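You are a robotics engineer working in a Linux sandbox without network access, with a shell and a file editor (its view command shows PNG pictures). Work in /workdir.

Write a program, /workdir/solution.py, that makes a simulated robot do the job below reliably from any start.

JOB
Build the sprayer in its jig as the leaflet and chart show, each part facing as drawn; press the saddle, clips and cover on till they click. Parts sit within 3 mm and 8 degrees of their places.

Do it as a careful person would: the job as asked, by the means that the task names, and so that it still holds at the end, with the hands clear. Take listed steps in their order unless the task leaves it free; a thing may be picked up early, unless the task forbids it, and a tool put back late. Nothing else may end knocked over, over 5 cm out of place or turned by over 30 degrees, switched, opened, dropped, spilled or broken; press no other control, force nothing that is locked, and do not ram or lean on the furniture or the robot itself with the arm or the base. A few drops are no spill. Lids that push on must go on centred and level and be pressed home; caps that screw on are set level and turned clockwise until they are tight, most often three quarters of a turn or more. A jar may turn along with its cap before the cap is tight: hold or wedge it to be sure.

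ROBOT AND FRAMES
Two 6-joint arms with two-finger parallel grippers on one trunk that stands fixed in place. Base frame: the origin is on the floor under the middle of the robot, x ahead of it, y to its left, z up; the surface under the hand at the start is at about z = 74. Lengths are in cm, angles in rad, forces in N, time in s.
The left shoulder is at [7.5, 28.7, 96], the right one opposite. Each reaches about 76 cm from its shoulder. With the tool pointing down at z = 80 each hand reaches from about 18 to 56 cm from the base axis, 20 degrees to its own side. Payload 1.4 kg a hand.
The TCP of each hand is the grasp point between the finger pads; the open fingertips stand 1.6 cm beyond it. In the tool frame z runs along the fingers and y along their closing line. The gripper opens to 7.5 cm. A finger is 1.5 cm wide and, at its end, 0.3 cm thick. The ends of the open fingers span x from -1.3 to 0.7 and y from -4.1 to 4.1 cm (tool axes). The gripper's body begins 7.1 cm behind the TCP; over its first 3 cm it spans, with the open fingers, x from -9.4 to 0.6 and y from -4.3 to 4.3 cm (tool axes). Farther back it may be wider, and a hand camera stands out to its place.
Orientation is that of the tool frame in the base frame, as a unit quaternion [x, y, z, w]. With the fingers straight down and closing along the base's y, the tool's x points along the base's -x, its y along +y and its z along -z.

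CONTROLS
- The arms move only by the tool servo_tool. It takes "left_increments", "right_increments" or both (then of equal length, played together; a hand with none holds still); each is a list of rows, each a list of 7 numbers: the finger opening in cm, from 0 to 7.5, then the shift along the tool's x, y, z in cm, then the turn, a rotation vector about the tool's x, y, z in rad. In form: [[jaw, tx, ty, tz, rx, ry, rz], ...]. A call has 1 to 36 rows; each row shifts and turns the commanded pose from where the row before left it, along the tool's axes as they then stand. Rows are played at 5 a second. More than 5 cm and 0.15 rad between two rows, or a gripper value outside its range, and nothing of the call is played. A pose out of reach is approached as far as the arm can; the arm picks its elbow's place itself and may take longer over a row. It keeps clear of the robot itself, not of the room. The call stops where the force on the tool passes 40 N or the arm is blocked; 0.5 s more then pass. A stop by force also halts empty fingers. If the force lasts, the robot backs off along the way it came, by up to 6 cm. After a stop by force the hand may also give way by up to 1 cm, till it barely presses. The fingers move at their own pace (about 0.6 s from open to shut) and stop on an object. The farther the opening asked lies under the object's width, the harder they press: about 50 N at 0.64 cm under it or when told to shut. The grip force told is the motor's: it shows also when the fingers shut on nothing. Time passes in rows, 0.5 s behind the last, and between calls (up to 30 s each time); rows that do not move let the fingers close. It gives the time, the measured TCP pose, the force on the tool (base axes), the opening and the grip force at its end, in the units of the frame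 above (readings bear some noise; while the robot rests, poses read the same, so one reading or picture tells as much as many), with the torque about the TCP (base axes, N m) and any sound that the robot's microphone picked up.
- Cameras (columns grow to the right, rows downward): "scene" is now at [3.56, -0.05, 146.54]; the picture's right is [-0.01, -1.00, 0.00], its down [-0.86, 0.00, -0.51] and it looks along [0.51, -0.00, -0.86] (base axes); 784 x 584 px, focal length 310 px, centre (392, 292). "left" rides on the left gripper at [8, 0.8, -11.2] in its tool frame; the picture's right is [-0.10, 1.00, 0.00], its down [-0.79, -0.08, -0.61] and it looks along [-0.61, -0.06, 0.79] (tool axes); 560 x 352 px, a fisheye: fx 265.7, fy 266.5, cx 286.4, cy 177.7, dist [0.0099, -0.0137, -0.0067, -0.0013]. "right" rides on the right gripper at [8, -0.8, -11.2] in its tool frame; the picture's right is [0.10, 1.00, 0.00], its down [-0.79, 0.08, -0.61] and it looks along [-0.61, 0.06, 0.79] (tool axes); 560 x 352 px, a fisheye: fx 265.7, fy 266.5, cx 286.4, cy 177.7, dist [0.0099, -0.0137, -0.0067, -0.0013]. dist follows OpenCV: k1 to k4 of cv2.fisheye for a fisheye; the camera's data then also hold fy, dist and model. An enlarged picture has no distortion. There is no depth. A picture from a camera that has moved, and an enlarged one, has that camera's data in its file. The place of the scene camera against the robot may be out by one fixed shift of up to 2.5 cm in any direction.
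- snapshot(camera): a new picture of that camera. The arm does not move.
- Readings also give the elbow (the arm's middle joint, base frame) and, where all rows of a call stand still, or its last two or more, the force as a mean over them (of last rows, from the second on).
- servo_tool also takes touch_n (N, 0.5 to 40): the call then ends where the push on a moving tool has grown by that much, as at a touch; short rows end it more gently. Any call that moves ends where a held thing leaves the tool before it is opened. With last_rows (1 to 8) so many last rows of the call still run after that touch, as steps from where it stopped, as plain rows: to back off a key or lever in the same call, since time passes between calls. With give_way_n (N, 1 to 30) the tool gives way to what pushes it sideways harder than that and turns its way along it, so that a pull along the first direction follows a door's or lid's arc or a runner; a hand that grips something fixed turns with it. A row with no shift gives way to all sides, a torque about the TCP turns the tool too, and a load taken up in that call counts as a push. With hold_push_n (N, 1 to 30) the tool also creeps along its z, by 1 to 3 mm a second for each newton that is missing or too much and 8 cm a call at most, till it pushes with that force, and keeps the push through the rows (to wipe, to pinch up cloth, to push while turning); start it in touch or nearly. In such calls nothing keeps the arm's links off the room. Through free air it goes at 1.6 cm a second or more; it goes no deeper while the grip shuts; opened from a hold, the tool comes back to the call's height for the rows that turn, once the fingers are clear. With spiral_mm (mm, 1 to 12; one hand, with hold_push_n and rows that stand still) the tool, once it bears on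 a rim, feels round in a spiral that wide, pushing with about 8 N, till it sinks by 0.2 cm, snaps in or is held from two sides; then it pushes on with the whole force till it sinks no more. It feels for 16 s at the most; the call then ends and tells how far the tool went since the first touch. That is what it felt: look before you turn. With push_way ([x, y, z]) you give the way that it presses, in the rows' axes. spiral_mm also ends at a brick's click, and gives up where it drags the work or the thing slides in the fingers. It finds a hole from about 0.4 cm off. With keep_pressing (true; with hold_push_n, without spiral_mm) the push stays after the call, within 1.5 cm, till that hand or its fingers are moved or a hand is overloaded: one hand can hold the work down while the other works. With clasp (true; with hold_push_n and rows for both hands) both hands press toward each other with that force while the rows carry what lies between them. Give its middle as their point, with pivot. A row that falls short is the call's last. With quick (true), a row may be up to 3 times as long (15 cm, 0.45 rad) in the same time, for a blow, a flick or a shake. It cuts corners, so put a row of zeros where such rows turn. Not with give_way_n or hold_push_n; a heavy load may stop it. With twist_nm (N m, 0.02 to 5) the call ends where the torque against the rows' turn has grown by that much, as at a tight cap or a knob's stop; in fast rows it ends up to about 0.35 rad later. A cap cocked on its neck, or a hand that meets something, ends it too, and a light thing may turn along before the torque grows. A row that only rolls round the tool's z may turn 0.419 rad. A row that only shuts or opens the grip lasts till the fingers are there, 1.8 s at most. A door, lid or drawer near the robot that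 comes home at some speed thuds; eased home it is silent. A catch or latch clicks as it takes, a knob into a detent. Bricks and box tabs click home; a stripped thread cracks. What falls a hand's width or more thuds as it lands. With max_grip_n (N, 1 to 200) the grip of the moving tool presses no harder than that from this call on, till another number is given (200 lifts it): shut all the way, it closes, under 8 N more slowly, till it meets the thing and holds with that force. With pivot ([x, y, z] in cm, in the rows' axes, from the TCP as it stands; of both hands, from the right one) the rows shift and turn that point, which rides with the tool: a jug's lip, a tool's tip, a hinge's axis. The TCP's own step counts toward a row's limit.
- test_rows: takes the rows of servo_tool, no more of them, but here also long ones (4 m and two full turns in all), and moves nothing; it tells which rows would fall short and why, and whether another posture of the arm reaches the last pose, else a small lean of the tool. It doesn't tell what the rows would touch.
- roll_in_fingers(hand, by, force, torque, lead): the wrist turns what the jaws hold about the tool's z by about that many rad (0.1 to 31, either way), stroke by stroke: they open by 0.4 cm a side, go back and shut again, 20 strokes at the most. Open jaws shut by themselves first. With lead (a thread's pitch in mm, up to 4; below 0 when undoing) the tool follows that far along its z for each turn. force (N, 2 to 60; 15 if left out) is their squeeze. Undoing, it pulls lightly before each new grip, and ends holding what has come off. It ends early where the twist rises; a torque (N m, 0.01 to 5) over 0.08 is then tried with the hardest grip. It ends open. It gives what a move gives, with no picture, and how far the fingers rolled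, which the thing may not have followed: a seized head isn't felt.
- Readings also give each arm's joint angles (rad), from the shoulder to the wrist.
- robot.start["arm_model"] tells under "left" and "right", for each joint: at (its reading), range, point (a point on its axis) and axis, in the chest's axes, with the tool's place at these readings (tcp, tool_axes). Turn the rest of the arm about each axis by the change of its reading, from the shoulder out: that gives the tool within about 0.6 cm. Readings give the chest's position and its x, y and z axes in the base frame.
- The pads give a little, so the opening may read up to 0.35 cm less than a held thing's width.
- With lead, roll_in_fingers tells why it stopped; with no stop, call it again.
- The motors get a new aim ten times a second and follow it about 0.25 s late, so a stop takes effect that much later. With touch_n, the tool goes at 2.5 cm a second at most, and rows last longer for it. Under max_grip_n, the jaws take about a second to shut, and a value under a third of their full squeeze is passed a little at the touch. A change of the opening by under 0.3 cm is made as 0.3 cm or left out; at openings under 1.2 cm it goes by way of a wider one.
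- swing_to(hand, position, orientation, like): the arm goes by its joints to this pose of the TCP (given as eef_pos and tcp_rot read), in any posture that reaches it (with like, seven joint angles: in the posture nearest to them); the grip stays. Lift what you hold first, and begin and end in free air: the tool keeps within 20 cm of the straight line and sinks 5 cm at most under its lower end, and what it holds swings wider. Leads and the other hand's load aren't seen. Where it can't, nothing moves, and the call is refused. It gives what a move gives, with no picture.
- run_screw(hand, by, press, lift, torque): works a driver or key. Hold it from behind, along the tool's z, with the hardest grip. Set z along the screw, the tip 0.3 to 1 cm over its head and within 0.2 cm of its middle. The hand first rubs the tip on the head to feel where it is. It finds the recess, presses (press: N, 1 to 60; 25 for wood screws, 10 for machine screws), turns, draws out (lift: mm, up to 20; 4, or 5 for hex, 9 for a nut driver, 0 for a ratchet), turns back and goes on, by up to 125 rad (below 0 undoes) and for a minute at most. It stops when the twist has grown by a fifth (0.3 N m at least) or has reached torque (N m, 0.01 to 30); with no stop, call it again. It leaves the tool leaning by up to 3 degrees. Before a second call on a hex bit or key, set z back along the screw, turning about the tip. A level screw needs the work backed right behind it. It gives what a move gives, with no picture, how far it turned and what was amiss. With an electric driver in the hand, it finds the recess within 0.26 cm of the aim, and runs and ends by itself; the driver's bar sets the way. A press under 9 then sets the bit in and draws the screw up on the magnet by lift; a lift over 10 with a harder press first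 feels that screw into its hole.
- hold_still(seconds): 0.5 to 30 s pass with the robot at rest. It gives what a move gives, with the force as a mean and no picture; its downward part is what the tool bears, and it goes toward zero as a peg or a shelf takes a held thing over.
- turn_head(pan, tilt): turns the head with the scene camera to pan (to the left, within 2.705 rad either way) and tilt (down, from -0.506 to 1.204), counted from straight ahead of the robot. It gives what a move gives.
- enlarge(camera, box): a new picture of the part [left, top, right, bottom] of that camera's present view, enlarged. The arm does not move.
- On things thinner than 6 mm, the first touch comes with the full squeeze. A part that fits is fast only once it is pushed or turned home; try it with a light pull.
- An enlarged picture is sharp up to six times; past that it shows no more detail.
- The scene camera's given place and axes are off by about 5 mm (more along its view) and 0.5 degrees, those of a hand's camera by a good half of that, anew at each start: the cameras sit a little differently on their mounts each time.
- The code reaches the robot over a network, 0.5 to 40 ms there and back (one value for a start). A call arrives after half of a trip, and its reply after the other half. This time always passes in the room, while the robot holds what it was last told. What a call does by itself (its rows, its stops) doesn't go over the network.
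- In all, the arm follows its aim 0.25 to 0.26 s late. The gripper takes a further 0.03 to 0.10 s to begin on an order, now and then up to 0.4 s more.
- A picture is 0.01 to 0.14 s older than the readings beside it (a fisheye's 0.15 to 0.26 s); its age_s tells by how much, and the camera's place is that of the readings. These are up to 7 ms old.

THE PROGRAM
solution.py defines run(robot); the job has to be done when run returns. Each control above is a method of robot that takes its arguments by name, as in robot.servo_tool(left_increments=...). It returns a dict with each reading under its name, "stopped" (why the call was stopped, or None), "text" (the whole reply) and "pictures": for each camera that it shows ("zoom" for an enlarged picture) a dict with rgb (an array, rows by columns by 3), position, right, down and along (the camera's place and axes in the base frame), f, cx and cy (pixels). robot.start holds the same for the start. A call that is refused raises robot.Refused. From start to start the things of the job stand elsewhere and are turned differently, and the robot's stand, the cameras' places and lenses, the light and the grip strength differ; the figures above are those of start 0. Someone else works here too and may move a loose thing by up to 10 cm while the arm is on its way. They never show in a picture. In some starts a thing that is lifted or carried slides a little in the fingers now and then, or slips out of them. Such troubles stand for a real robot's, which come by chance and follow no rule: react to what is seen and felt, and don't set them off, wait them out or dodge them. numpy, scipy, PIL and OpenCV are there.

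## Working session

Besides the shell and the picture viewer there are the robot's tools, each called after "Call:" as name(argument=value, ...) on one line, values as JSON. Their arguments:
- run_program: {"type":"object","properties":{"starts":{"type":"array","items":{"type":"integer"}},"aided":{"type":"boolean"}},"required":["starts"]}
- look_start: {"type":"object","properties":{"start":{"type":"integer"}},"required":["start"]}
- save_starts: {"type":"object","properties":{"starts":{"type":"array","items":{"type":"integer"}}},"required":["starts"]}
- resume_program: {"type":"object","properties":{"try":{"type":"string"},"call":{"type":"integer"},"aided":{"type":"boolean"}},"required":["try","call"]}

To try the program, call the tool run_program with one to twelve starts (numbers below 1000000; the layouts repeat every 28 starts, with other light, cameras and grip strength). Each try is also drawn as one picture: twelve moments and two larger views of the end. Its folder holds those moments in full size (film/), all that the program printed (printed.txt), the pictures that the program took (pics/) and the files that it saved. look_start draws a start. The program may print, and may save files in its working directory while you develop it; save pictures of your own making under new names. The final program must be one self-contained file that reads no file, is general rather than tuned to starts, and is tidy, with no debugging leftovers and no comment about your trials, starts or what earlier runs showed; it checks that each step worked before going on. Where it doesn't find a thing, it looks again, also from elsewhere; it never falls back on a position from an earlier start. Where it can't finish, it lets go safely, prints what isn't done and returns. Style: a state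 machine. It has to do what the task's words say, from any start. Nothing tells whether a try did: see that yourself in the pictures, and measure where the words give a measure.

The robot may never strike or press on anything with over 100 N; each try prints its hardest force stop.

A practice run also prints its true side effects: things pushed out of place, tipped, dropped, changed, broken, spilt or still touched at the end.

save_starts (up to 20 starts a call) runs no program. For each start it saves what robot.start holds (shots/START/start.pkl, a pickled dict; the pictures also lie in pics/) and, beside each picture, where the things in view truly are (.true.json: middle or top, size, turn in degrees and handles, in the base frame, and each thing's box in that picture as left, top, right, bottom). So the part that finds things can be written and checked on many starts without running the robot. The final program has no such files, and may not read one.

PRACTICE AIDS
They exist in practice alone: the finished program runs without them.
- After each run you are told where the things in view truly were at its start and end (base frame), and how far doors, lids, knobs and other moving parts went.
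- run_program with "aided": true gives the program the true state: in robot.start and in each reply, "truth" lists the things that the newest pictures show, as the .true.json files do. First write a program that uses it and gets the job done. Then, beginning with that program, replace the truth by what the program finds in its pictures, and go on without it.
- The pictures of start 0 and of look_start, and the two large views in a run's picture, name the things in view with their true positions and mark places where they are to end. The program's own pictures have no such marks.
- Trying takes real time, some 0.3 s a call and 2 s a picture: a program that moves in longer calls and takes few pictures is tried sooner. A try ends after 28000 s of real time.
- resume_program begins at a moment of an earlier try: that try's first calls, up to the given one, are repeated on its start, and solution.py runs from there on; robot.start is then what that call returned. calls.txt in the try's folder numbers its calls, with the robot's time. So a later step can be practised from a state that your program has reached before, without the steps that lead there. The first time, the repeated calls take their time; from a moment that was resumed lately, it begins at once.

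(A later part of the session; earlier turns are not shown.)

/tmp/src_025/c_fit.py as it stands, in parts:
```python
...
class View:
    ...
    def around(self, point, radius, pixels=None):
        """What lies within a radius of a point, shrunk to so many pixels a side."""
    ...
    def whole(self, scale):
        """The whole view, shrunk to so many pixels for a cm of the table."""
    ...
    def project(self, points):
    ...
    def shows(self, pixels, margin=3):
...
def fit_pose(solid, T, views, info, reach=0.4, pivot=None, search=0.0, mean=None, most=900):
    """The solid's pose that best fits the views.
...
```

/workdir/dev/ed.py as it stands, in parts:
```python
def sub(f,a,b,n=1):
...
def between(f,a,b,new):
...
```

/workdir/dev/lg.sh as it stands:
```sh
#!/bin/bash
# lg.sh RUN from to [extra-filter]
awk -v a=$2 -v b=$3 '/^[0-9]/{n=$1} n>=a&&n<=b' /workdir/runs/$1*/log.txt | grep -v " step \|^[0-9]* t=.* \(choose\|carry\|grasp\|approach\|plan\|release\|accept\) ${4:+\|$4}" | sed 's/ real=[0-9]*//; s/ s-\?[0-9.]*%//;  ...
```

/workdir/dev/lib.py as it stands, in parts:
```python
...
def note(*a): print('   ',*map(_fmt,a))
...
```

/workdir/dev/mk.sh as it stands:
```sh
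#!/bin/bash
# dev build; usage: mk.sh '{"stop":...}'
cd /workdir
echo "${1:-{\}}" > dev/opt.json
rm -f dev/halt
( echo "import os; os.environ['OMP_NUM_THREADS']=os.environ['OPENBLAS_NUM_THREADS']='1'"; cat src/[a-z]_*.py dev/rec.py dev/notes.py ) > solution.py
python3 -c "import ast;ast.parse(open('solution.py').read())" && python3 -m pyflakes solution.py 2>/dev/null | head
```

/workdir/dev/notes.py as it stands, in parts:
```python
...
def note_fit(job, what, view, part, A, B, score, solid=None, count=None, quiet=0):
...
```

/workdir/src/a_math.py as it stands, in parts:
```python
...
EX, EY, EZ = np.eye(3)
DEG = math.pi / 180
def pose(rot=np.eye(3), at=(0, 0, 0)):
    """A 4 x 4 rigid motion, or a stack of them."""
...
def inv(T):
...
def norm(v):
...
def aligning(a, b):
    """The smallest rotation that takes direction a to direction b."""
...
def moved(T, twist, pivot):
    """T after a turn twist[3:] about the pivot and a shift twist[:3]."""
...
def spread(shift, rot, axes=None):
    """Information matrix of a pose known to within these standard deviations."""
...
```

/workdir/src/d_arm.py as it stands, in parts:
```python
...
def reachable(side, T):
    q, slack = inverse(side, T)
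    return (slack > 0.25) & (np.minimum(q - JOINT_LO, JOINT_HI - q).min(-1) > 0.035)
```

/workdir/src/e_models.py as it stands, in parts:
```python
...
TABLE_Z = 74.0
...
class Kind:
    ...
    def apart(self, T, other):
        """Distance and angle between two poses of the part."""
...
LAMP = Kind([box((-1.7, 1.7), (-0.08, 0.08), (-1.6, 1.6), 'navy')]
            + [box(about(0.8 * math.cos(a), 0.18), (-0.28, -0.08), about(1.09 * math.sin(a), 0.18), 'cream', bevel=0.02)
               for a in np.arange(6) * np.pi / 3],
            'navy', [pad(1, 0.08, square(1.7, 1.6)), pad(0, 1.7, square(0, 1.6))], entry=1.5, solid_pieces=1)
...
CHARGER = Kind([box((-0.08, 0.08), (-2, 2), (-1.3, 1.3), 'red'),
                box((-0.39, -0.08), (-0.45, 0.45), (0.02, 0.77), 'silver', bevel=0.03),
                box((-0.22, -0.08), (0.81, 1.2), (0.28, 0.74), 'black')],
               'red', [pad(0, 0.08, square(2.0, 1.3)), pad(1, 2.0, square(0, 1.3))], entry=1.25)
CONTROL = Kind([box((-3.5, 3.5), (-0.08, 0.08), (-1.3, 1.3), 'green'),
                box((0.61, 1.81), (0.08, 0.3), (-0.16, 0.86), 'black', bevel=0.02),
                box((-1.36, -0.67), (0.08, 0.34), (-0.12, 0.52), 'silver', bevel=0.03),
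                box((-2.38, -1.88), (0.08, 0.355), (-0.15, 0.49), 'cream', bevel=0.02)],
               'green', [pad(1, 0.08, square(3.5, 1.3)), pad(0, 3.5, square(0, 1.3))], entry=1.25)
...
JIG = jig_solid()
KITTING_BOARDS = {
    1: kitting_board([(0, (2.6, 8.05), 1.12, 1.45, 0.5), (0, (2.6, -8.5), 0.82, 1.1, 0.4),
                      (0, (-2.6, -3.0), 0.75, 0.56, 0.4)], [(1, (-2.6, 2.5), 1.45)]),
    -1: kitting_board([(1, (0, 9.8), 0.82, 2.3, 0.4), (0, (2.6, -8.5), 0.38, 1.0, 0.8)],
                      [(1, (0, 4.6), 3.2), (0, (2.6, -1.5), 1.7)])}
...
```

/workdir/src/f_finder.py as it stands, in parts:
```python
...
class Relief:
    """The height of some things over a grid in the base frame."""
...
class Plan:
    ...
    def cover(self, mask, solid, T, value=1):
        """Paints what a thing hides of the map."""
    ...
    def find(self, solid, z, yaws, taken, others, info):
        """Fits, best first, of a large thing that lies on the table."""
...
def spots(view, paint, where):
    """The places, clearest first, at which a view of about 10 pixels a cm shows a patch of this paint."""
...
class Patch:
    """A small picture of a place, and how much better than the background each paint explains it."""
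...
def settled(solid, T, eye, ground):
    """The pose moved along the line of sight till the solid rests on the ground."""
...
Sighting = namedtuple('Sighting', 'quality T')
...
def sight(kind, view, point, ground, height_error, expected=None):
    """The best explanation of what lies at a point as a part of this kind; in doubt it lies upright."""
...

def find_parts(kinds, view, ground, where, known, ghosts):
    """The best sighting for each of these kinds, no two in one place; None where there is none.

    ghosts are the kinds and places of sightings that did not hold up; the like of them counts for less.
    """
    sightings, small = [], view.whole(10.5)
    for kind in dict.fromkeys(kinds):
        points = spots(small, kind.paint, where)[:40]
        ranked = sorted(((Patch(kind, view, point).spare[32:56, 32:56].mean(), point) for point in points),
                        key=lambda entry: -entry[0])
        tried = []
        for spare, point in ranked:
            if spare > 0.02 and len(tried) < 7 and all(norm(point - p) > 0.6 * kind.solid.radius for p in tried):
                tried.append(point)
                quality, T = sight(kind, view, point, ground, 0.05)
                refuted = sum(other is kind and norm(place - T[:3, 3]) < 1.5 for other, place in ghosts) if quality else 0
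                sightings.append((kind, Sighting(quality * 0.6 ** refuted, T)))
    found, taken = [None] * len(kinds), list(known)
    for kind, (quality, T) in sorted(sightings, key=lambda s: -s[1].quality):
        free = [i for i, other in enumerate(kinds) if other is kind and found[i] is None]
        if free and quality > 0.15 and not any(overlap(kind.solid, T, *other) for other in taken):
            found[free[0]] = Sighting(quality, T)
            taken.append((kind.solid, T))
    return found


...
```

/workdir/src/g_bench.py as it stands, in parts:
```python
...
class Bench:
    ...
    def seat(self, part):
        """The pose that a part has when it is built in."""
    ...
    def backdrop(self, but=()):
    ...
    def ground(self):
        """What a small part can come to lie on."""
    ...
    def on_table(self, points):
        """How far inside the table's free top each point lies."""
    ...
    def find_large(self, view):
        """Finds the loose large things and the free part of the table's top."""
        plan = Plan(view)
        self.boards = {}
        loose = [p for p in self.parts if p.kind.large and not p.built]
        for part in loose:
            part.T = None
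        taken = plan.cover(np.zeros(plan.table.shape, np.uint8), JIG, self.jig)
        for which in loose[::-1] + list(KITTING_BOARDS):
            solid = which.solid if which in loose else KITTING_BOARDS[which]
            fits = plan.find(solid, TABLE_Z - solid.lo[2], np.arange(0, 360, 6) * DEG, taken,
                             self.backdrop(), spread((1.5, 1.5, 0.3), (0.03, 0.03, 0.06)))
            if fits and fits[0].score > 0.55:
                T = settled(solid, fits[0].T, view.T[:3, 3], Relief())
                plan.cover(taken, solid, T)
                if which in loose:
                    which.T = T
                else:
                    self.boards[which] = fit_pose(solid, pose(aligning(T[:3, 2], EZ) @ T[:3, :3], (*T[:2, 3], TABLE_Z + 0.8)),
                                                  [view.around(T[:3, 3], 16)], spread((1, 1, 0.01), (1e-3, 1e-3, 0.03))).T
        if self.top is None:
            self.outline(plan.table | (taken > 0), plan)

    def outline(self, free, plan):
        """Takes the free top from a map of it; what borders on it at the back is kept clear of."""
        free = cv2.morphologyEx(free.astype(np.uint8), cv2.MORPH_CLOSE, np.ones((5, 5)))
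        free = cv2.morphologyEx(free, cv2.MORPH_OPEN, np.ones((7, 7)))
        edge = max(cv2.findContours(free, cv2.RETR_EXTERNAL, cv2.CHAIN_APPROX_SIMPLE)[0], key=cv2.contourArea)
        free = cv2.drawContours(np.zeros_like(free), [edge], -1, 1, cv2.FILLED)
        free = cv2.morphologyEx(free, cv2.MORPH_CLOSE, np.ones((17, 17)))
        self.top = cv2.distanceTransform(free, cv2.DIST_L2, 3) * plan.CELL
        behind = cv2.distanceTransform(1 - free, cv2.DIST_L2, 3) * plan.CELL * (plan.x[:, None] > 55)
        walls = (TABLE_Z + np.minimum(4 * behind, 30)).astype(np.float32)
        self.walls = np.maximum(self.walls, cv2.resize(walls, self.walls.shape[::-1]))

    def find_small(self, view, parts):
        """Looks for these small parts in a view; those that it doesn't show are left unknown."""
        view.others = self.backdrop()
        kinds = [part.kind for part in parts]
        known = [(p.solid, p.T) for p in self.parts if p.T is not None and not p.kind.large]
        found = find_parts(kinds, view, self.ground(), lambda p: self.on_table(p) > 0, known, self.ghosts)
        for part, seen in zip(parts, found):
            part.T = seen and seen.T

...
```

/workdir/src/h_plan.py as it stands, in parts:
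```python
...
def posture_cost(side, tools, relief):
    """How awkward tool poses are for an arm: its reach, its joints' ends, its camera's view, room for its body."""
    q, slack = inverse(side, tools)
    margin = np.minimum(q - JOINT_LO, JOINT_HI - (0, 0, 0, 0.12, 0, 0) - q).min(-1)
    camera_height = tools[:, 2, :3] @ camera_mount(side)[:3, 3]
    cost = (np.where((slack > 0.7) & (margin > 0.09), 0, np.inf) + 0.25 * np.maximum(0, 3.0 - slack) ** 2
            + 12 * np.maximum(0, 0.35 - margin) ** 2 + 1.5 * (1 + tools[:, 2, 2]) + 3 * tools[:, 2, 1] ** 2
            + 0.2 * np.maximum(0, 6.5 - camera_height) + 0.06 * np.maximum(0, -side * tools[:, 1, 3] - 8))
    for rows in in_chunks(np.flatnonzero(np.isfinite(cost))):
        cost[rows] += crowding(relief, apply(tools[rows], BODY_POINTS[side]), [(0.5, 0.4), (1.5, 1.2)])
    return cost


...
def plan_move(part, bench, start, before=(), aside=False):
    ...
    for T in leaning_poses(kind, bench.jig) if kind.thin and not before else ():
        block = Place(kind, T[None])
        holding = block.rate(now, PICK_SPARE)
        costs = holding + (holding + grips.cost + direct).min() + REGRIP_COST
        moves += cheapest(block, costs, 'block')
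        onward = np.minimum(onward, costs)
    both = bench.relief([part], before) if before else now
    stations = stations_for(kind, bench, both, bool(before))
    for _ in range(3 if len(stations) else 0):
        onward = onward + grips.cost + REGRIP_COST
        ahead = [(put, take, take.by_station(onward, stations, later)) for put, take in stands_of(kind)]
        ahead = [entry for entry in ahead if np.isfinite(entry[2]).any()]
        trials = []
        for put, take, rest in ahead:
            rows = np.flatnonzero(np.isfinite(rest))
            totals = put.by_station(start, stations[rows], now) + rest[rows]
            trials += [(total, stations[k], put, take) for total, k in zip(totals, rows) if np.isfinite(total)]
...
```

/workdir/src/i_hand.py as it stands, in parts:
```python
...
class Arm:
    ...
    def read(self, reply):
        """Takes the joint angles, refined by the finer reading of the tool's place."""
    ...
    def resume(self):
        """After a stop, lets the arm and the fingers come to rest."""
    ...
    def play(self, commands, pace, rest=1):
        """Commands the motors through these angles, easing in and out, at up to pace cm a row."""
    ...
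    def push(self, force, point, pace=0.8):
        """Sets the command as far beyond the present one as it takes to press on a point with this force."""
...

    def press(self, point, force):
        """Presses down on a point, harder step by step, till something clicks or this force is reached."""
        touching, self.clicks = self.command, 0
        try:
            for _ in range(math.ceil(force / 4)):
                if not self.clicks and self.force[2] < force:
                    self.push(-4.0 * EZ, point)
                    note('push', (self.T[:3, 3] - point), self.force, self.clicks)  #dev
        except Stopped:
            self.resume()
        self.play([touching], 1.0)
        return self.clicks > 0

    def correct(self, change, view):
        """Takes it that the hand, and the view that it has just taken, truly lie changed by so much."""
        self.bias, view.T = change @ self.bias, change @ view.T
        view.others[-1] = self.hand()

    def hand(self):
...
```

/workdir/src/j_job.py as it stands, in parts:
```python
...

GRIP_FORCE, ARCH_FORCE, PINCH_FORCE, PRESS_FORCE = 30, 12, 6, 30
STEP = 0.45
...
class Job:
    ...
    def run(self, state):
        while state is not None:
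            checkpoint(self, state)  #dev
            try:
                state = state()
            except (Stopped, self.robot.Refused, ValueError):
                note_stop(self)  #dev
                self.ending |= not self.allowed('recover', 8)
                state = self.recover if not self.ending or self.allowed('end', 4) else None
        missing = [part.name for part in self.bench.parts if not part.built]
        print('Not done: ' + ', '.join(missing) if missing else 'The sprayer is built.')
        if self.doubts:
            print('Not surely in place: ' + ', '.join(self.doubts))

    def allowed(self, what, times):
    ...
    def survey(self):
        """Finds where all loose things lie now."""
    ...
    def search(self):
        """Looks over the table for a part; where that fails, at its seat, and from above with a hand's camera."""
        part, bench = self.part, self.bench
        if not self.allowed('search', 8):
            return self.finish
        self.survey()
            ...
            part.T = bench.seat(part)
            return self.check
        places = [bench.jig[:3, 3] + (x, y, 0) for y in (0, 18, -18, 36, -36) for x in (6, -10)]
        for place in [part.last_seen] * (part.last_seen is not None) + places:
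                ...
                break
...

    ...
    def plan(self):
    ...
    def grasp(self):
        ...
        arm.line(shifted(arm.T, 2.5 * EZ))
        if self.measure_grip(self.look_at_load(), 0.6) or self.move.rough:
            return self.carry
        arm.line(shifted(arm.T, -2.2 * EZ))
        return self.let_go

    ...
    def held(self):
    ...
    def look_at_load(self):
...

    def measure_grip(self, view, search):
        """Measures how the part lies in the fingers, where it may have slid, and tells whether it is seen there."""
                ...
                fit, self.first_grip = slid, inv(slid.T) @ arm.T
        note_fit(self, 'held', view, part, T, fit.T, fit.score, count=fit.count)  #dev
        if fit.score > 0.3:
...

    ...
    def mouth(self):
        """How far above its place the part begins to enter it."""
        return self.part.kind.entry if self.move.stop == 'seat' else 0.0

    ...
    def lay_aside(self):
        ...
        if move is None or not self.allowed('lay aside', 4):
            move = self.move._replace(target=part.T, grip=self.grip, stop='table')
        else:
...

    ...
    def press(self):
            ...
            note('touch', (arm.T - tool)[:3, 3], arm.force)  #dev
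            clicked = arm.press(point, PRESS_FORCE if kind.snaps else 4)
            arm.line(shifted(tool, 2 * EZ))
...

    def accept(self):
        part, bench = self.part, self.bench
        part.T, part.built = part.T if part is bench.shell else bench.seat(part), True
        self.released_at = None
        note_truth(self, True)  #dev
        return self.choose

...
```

```bash
cd /workdir/dev; cat ed.py; sed -n 311,316p ../src/e_models.py; python3 - <<'E'
from ed import *
# press
between('i','    def press(self','    def correct(','''    def press(self, point, force):
        """Presses down on a point, lightly at first and then with this force; tells whether something clicked.

        The soft joints leave the tool so far behind its command that the robot may call the arm blocked.
        """
        touching, self.clicks = self.command, 0
        try:
            self.push(-4.0 * EZ, point)
            note('push', (self.T[:3, 3] - point), self.force, self.clicks)  #dev
            if force > 4 and not self.clicks:
                self.push((4.0 - force) * EZ, point, 3.0)
                note('push', (self.T[:3, 3] - point), self.force, self.clicks)  #dev
        except Stopped:
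            self.resume()
        self.play([touching], 1.5)
        return self.clicks > 0

''')
sub('j','PRESS_FORCE = 30, 12, 6, 30','PRESS_FORCE = 30, 12, 6, 26')
sub('j',"arm.press(point, PRESS_FORCE if kind.snaps else 4)","arm.press(point, PRESS_FORCE + 2 * self.tries[part.name, 'press'] if kind.snaps else 4)")
sub('d','(slack > 0.25)','(slack > 0.8)')
sub('h','0.25 * np.maximum(0, 3.0 - slack) ** 2','0.45 * np.maximum(0, 3.2 - slack) ** 2')
# boards
between('g','        for which in loose[::-1] + list(KITTING_BOARDS):','        if self.top is None:','''
        def best_fits(solid):
            fits = plan.find(solid, TABLE_Z - solid.lo[2], np.arange(0, 360, 6) * DEG, taken,
                             self.backdrop(), spread((1.5, 1.5, 0.3), (0.03, 0.03, 0.06)))
            return [fit._replace(T=settled(solid, fit.T, view.T[:3, 3], Relief())) for fit in fits[:1] if fit.score > 0.55]

        for part in loose[::-1]:
            for fit in best_fits(part.solid):
                part.T = fit.T
                plan.cover(taken, part.solid, fit.T)
        for _ in KITTING_BOARDS:
            options = [(fit, side) for side, solid in KITTING_BOARDS.items() if side not in self.boards for fit in best_fits(solid)]
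            if options:
                fit, side = max(options, key=lambda option: option[0].score)
                level = pose(aligning(fit.T[:3, 2], EZ) @ fit.T[:3, :3], (*fit.T[:2, 3], TABLE_Z + 0.8))
                self.boards[side] = fit_pose(KITTING_BOARDS[side], level, [view.around(level[:3, 3], 16)],
                                             spread((1, 1, 0.01), (1e-3, 1e-3, 0.03))).T
                plan.cover(taken, KITTING_BOARDS[side], fit.T)
''')
between('g','        self.top = cv2.distanceTransform(free','        self.walls = np.maximum(self.walls, cv2','''        inside, outside = (cv2.distanceTransform(mask, cv2.DIST_L2, 3) * plan.CELL for mask in (free, 1 - free))
        behind = outside * (plan.x[:, None] > 55)
        self.top = inside - outside - 10 * behind
        walls = (TABLE_Z + np.minimum(4 * behind, 30)).astype(np.float32)
''')
sub('g',"""        found = find_parts(kinds, view, self.ground(), lambda p: self.on_table(p) > 0, known, self.ghosts)
""","""        slots = {kind: self.boards[side] @ pose(at=place) for kind, (side, place) in SLOTS.items() if side in self.boards}
        found = find_parts(kinds, view, self.ground(), lambda p: self.on_table(p) > -2.5, known, self.ghosts, slots)
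""")
between('f','def find_parts(','    found, taken = [None]','''def find_parts(kinds, view, ground, where, known, ghosts, slots):
    """The best sighting for each of these kinds, no two in one place; None where there is none.

    ghosts are the kinds and places of sightings that did not hold up; the like of them counts for less.
    slots are the poses in which the kitting boards can hold some kinds; these are looked at, too.
    """
    sightings, small = [], view.whole(10.5)
    for kind in dict.fromkeys(kinds):
        points = spots(small, kind.paint, where)[:40]
        ranked = sorted(((Patch(kind, view, point).spare[32:56, 32:56].mean(), point) for point in points),
                        key=lambda entry: -entry[0])
        tried, seen = [], []
        if kind in slots and view.shows(view.project(slots[kind][:3, 3]), 30):
            quality, T = sight(kind, view, slots[kind][:3, 3], ground, 0.05, slots[kind])
            seen.append(Sighting(quality * (1 + 0.5 * (kind.apart(T, slots[kind])[0] < 0.8)), T))
        for spare, point in ranked:
            if spare > 0.02 and len(tried) < 7 and all(norm(point - p) > 0.6 * kind.solid.radius for p in tried):
                tried.append(point)
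                seen.append(sight(kind, view, point, ground, 0.05))
        for quality, T in seen:
            refuted = sum(other is kind and norm(place - T[:3, 3]) < 1.5 for other, place in ghosts) if quality else 0
            sightings.append((kind, Sighting(quality * 0.6 ** refuted, T)))
''')
sub('j',"for y in (0, 18, -18, 36, -36) for x in (6, -10)]","for y in (0, 18, -18, 36, -36) for x in (8, -6, -20)]")
# grip
between('j','    def measure_grip(',"        note_fit(self, 'held'",'''    def measure_grip(self, view, search, may_turn=False):
        """Measures how the part lies in the fingers, where it may have slid, and tells whether it is seen there."""
        part, arm, T = self.part, self.arm, self.held()
        tcp, square, pitch = arm.T[:3, 3], *((0.03, 0.1) if part.kind.large else (0.01, 0.015))
        info = spread(0.3, 0.2) if self.move.rough else spread((0.12, 0.03, 0.12), (square, pitch, square), arm.T)
        fit = fit_pose(part.solid, T, [view], info, 0.3, tcp, search, arm.T @ inv(self.first_grip))
        if fit.score < (0.45 if may_turn else 0.3):
            info = spread((0.4, 0.03, 0.4), (square, 0.15 if may_turn else pitch, square), arm.T)
            angles = (0, -0.25, 0.25, -0.5, 0.5) if may_turn else (0,)
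            starts = [moved(T, np.r_[0, 0, 0, angle * arm.T[:3, 1]], tcp) for angle in angles]
            slid = max((fit_pose(part.solid, start, [view], info, 0.35, tcp, 1.2) for start in starts), key=lambda fit: fit.score)
            if slid.score > max(0.45, fit.score + 0.17) and slid.count > 0.7 * fit.count:
                note('SLID', fit.score, slid.score)  #dev
                fit, self.first_grip = slid, inv(slid.T) @ arm.T
''')
sub('j',"""        if self.measure_grip(self.look_at_load(), 0.6) or self.move.rough:
            return self.carry
""","""        if self.measure_grip(self.look_at_load(), 0.6, not part.kind.thin) or self.move.rough:
            askew = part.kind.apart(inv(self.grip), planned)[1] > 0.2
            return self.lay_aside if askew and self.move.stop == 'seat' and not part.kind.large else self.carry
""")
sub('j',"""move = self.move._replace(target=part.T, grip=self.grip, stop='table')""","""move = self.move._replace(target=part.T, grip=self.grip, stop='slot' if part.kind.thin else 'table')""")
sub('j',"return self.part.kind.entry if self.move.stop == 'seat' else 0.0","return self.part.kind.entry if self.move.stop in ('seat', 'slot') else 0.0")
sub('h',"    for _ in range(3 if len(stations) else 0):","    for _ in range(3 if len(stations) and not (kind.thin and aside) else 0):")
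sub('j',"""        part.T, part.built = part.T if part is bench.shell else bench.seat(part), True
""","""        part.T, part.built = part.T if part is bench.shell else bench.seat(part), True
        if part.kind.snaps and not part.clicked:
            self.doubts.append(part.name)
""")
sub('j',"""        print('Not done: ' + ', '.join(missing) if missing else 'The sprayer is built.')
        if self.doubts:
            print('Not surely in place: ' + ', '.join(self.doubts))
""","""        if missing:
            print('Not done: ' + ', '.join(missing))
        if self.doubts:
            print('Not surely in place: ' + ', '.join(dict.fromkeys(self.doubts)))
        if not missing and not self.doubts:
            print('The sprayer is built.')
""")
s=open('/workdir/src/e_models.py').read()
print(repr(s[s.index('KITTING_BOARDS = {'):][:700]))
E
grep -n "def shows" -A4 ../src/c_fit.py
```

```text
def sub(f,a,b,n=1):
    f='/workdir/'+(f if '/' in f else 'src/'+[x for x in __import__('os').listdir('/workdir/src') if x.startswith(f+'_')][0])
    s=open(f).read(); assert s.count(a)>=1,(f,a); assert n==0 or s.count(a)==1,('many',f,a); open(f,'w').write(s.replace(a,b))
def between(f,a,b,new):
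    f='/workdir/'+(f if '/' in f else 'src/'+[x for x in __import__('os').listdir('/workdir/src') if x.startswith(f+'_')][0])
    s=open(f).read(); i=s.index(a); j=s.index(b,i) if b else len(s); open(f,'w').write(s[:i]+new+s[j:])
KITTING_BOARDS = {
    1: kitting_board([(0, (2.6, 8.05), 1.12, 1.45, 0.5), (0, (2.6, -8.5), 0.82, 1.1, 0.4),
                      (0, (-2.6, -3.0), 0.75, 0.56, 0.4)], [(1, (-2.6, 2.5), 1.45)]),
    -1: kitting_board([(1, (0, 9.8), 0.82, 2.3, 0.4), (0, (2.6, -8.5), 0.38, 1.0, 0.8)],
                      [(1, (0, 4.6), 3.2), (0, (2.6, -1.5), 1.7)])}

"KITTING_BOARDS = {\n    1: kitting_board([(0, (2.6, 8.05), 1.12, 1.45, 0.5), (0, (2.6, -8.5), 0.82, 1.1, 0.4),\n                      (0, (-2.6, -3.0), 0.75, 0.56, 0.4)], [(1, (-2.6, 2.5), 1.45)]),\n    -1: kitting_board([(1, (0, 9.8), 0.82, 2.3, 0.4), (0, (2.6, -8.5), 0.38, 1.0, 0.8)],\n                      [(1, (0, 4.6), 3.2), (0, (2.6, -1.5), 1.7)])}\n\n# ---------------------------------------------------------------- shape of a hand, in the tool's frame\n\n# Cross sections of a finger: z, back and front edge in x, inner and outer face from the jaw line.\nFINGER = np.array([(1.58, -0.58, 0.56, 0.0, 0.23), (-1.2, -3.1, 0.58, 0.03, 0.68), (-3.6, -5.35, 0.6, 0.12, 1.62),\n                   (-4.5, -"
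113:    def shows(self, pixels, margin=3):
114-        return ((pixels > margin) & (pixels < self.size - 1 - margin)).all(-1)
115-
116-    def colours(self, pixels, sigma=0.6):
117-        flat = pixels.reshape(len(pixels), -1, 2).astype(np.float32)
```

```bash
cd /workdir/dev; python3 - <<'E'
from ed import *
sub('e',"""                      [(1, (0, 4.6), 3.2), (0, (2.6, -1.5), 1.7)])}
""","""                      [(1, (0, 4.6), 3.2), (0, (2.6, -1.5), 1.7)])}
SLOTS = {LAMP: (1, (-2.6, 2.5, 1.6)), CONTROL: (-1, (0, 4.6, 1.3)), CHARGER: (-1, (2.6, -1.5, 1.3))}
""")
E
python3 t_find.py 027_start4 027_start14 027_start12 & python3 t_find.py 027_start6 027_start7 027_start13; wait
```

```text
027_start6 37  offset [ 0.192 -1.061  0.012] | brass jet [-0.3  0.1 -0. ] dyaw 177 tilt 16/0 | far cell clip None  | near cell clip None  
027_start7 34  offset [-0.24   0.875  0.002] 
027_start13 33  offset [-0.101 -1.198  0.003] 
027_start4 37  offset [1.2   0.399 0.009] 
027_start14 36  offset [-0.127 -1.13   0.003] | trigger switch None  | battery cell [ 0.1 -0.6 -0.4]  
027_start12 34  offset [-0.078  1.249  0.006] | brass jet [-0.3 -0.   0.2] dyaw -171 tilt 23/0 | trigger switch None  
```

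```bash
cd /workdir; dev/lg.sh 027_start7 770 850 | cut -c1-150; dev/lg.sh 027_start11 300 330 | cut -c1-150
```

```text
809 t=1120 lay_aside far cell clip
 L w2.7 c6.5 [48.53 13.78 83.59] t0 az143 r0 sl2.4 -> [35.0 3.0 76.4] t0 az0 r0 sl10.4 table
811 t=1126 put_down far cell clip
 812 held .73 [-.08 -.01 .1] [0 -1.0 .1] n131
 down [.07 -.07 -.36 -.01 -.01 .0] [.7 .0 5.7]
 released 3.49 [.024 .055 .080]
 TRUTH far cell clip [-13.73 -10.74 -3.72] yaw 181 tilt 0
818 t=1134 relocate far cell clip
 819 sight .78 [.18 .12 -.25] [-.5 -.3 .4] 
 L w2.7 c2.8 [34.19 3.17 76.48] t7 az-1 r0 sl13.5 -> [48.14 13.71 80.08] t8 az-2 r0 sl6.6 seat
 821 sight .77 [.04 -.18 -.01] [-.1 -.1 .2] 
 823 sight .61 [-.012 .019 .026] [0 -.1 -.1] 
 reach [-.036 .021 -.013] [-.3 .3 -.4] open 1.80
 gap 2.39 2.72 F [.1 -.4 -.7]
 831 held .72 [.18 -.05 .16] [.1 .2 .2] n137
832 t=1151 align far cell clip
 833 held .81 [-.002 .005 .004] [0 .000 .000] n137
 834 base .71 [.28 .09 -.08] [.2 .3 -.4] n779
 align [.3 .13 -1.0] [.24 .52 -.3]
 840 held .57 [.005 -.003 -.005] [.1 -.2 .0] n136
 840 base .73 [0 -.053 .028] [0 .0 -.1] n260
 align [-.030 -.024 .023] [.37 -.23 .06]
845 t=1162 insert far cell clip
 push [-.06 -.02 .3] [.1 -.3 3.7]
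 push [-.06 -.01 .27] [1.0 1.2 3.8]
 853 held .56 [.025 .001 -.028] [0 .3 .0] n137
 853 base .77 [.052 -.013 -.042] [.0 .1 -.1] n274
 inserted rise .0 [-.14 .0 .34]
 FINAL inlet valve [.16 .16 -.01] yaw 1 tilt 0
 L w3.2 c9.2 [51.75 16.68 77.11] t34 az-96 r34 sl2.2 -> [64.59 -.68 79.26] t53 az-0 r0 sl2.1 seat
 306 sight .7 [-.01 -.27 .05] [.3 0 -.0] 
 308 sight .59 [.06 -.11 .02] [-.1 .0 .1] 
 reach [-.16 -.05 -.1] [9.3 -.7 -1.8] open .80
 gap 3.12 3.2 F [.6 -.5 -.5]
 320 held .78 [-.081 -.046 -.034] [.3 0 .3] n264
321 t=483 align inline filter
 322 held .14 [.088 .000 .089] [.2 .0 -.5] n265
322 t=483 lay_aside inline filter
 L w3.2 c11.3 [64.68 -.57 83.68] t52 az-0 r0 sl1.7 -> [41.54 12.2 76.56] t7 az60 r0 sl13.5 table
324 t=491 put_down inline filter
 325 held .58 [.06 0 .1] [.0 .0 -.2] n268
 down [.019 -.018 .067 -.003 .004 -.000] [-.6 .1 1.1]
 released 4.02 [.040 -.012 -.002]
 TRUTH inline filter [-24.29 13.04 -3.06] yaw 61 tilt 3
```

```bash
cd /workdir/dev; python3 - <<'E'
from ed import *
between('g','    def find_small(','    def survey(','''    def find_small(self, view, parts):
        """Looks for these lost small parts in a view, on the table and then along its edge."""
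        view.others = self.backdrop()
        slots = {kind: self.boards[side] @ pose(at=place) for kind, (side, place) in SLOTS.items() if side in self.boards}
        for where in (lambda points: self.on_table(points) > 0, lambda points: abs(self.on_table(points) + 1) < 1.5):
            parts = [part for part in parts if part.T is None]
            known = [(p.solid, p.T) for p in self.parts if p.T is not None and not p.kind.large]
            found = find_parts([part.kind for part in parts], view, self.ground(), where, known, self.ghosts, slots)
            for part, seen in zip(parts, found):
                part.T = seen and seen.T

''')
E
python3 t_find.py 027_start14 027_start12 & python3 t_find.py 027_start6 027_start4; wait; cd ..;  dev/lg.sh 027_start7 735 809 | cut -c1-150 | tail -50
```

```text
027_start6 30  offset [ 0.156 -1.142  0.012] | brass jet [-0.3  0.2 -0. ] dyaw 177 tilt 16/0 | near cell clip [-0.  -0.2  0.1] dyaw -22 tilt 27/91 
027_start4 33  offset [1.2   0.399 0.009] 
027_start14 33  offset [-0.12  -1.198  0.004] | battery cell [ 0.1 -0.5 -0.4]  
027_start12 31  offset [-0.089  1.216  0.007] | brass jet [-0.3  0.   0.2] dyaw -171 tilt 23/0 
809 t=1120 lay_aside far cell clip
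 L w2.7 c6.5 [48.53 13.78 83.59] t0 az143 r0 sl2.4 -> [35.0 3.0 76.4] t0 az0 r0 sl10.4 table
```

```bash
cd /workdir; grep -n "lay_aside" -B75 runs/027_start7/log.txt | cut -d- -f2- | grep -v "step\| choose\| carry" | cut -c1-120 | sed 's/ s0.0%//; s/^ */ /' | tail -64
```

```text
 695 t=989 real=1322 check far cell clip
 697 base 0.63 [-0.08 0.09 0.11] [0.20 0.20 -0.10] n562 s-0.0%
 700 base 0.67 [0.32 -0.01 -0.11] [0.30 0.50 -0.40] n954
 700 placed0 0.75 [0.02 0.14 0.16] [0.10 -21.30 0.40] n251 s-0.7%
 CHECK far cell clip 0.21 21.35
 700 t=993 real=1331 mend far cell clip
 700 t=993 real=1331 plan far cell clip
 L w2.7 c2.4 [48.57 13.83 79.98] t21 az0 r0 sl11.6 -> [49.04 13.69 79.92] t0 az-50 r0 sl2.9 seat
 700 t=993 real=1331 approach far cell clip
 704 base 0.72 [0.37 0.00 -0.09] [0.10 0.30 -0.60] n932 s-0.0%
 706 base 0.68 [0.03 0.10 0.06] [0.20 -0.10 0.10] n402 s-0.0%
 reach [-0.070 0.083 -0.004] [3.60 -1.90 -1.70] open 1.80
 715 t=1015 real=1353 grasp far cell clip
 gap 2.54 2.72 F [-0.40 0.10 -0.10]
 718 held 0.83 [-0.070 -0.047 -0.062] [0.30 0.30 -0.00] n149 s0.3%
 719 t=1022 real=1360 align far cell clip
 720 held 0.77 [-0.002 0.000 0.008] [0.00 -0.40 0.00] n148 s0.3%
 721 base 0.69 [0.30 0.08 -0.15] [-0.10 0.40 -0.70] n778
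 align [0.35 0.25 -1.03] [0.09 0.81 -0.54]
 727 held 0.60 [0.001 -0.004 -0.001] [0.000 -0.000 0.000] n150 s0.4%
 727 base 0.74 [-0.065 0.004 0.083] [0.10 0.10 0.30] n294 s-0.0%
 align [-0.28 0.08 0.01] [0.12 0.23 0.55]
 729 held 0.71 [0.003 0.001 -0.014] [-0.00 -0.10 -0.00] n150 s0.2%
 729 base 0.73 [-0.037 -0.034 0.026] [-0.10 0.00 0.20] n346 s-0.0%
 align [-0.06 -0.03 0.10] [-0.17 -0.19 0.29]
 730 t=1031 real=1377 insert far cell clip
 push [-0.04 0.02 0.73] [-2.20 1.00 0.70]
 push [-0.02 0.01 0.71] [0.50 -0.80 3.40]
 737 held 0.70 [0.17 0.02 0.25] [-0.30 0.00 0.10] n134 s1.5%
 737 base 0.73 [0.025 0.032 -0.042] [0.10 -0.00 -0.00] n289
 inserted rise 0.00 [-0.22 -0.00 0.50]
 push [0.03 0.04 0.93] [-1.30 -0.60 1.90]
 push [0.02 0.04 0.89] [-2.90 1.40 2.10]
 749 held 0.62 [0.035 -0.004 0.075] [0.20 -1.50 0.10] n140 s1.8%
 749 base 0.74 [0.012 0.023 -0.015] [0.10 0.00 -0.10] n309
 inserted rise 0.00 [0.15 -0.01 0.84]
 push [-0.02 0.02 0.57] [2.10 -0.40 5.30]
 759 held 0.62 [0.025 0.002 -0.010] [-0.10 1.10 0.10] n143 s1.7%
 759 base 0.76 [0.035 -0.017 0.016] [0.000 -0.000 -0.000] n294
 inserted rise 0.00 [-0.27 0.07 0.56]
 push [0.02 -0.08 0.82] [-0.80 0.70 3.20]
 push [0.00 -0.08 0.78] [1.40 -0.30 5.90]
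 771 held 0.72 [-0.034 0.001 0.020] [0.10 -0.80 -0.00] n142 s1.9%
 771 base 0.73 [-0.028 -0.077 -0.037] [-0.000 0.000 -0.000] n283
 inserted rise 0.00 [0.06 0.16 0.80]
 push [-0.01 0.04 0.87] [2.40 -0.10 5.10]
 781 held 0.64 [0.002 -0.000 -0.003] [-0.00 -0.10 -0.00] n141 s1.9%
 781 base 0.75 [-0.020 -0.007 0.041] [-0.000 -0.000 -0.000] n313 s-0.0%
 inserted rise 0.00 [-0.01 -0.11 0.83]
 push [0.07 -0.03 0.90] [0.20 -1.30 3.60]
 push [0.07 -0.03 0.86] [1.00 -0.40 6.00]
 794 held 0.67 [-0.005 -0.002 0.007] [0.000 -0.000 0.000] n141 s2.0%
 794 base 0.79 [0.036 0.005 -0.051] [0.00 0.00 -0.10] n313
 inserted rise 0.00 [0.48 -0.09 0.91]
 push [0.07 -0.01 0.61] [2.40 0.00 3.10]
 push [0.06 -0.02 0.54] [2.00 -0.60 5.90]
 808 held 0.61 [0.019 0.004 -0.028] [-0.40 0.10 0.10] n146 s1.6%
 808 base 0.73 [-0.057 0.020 0.010] [0.10 0.10 -0.10] n320 s-0.0%
 inserted rise 0.00 [-0.34 0.02 0.56]
 662:809 t=1120 real=1516 lay_aside far cell clip
```

```bash
cd /workdir; dev/mk.sh '{}'; df -h /workdir | tail -1; du -sh runs
```

```text
/dev/vda        252G  7.3G   74G   9% /
3.4G	runs
```

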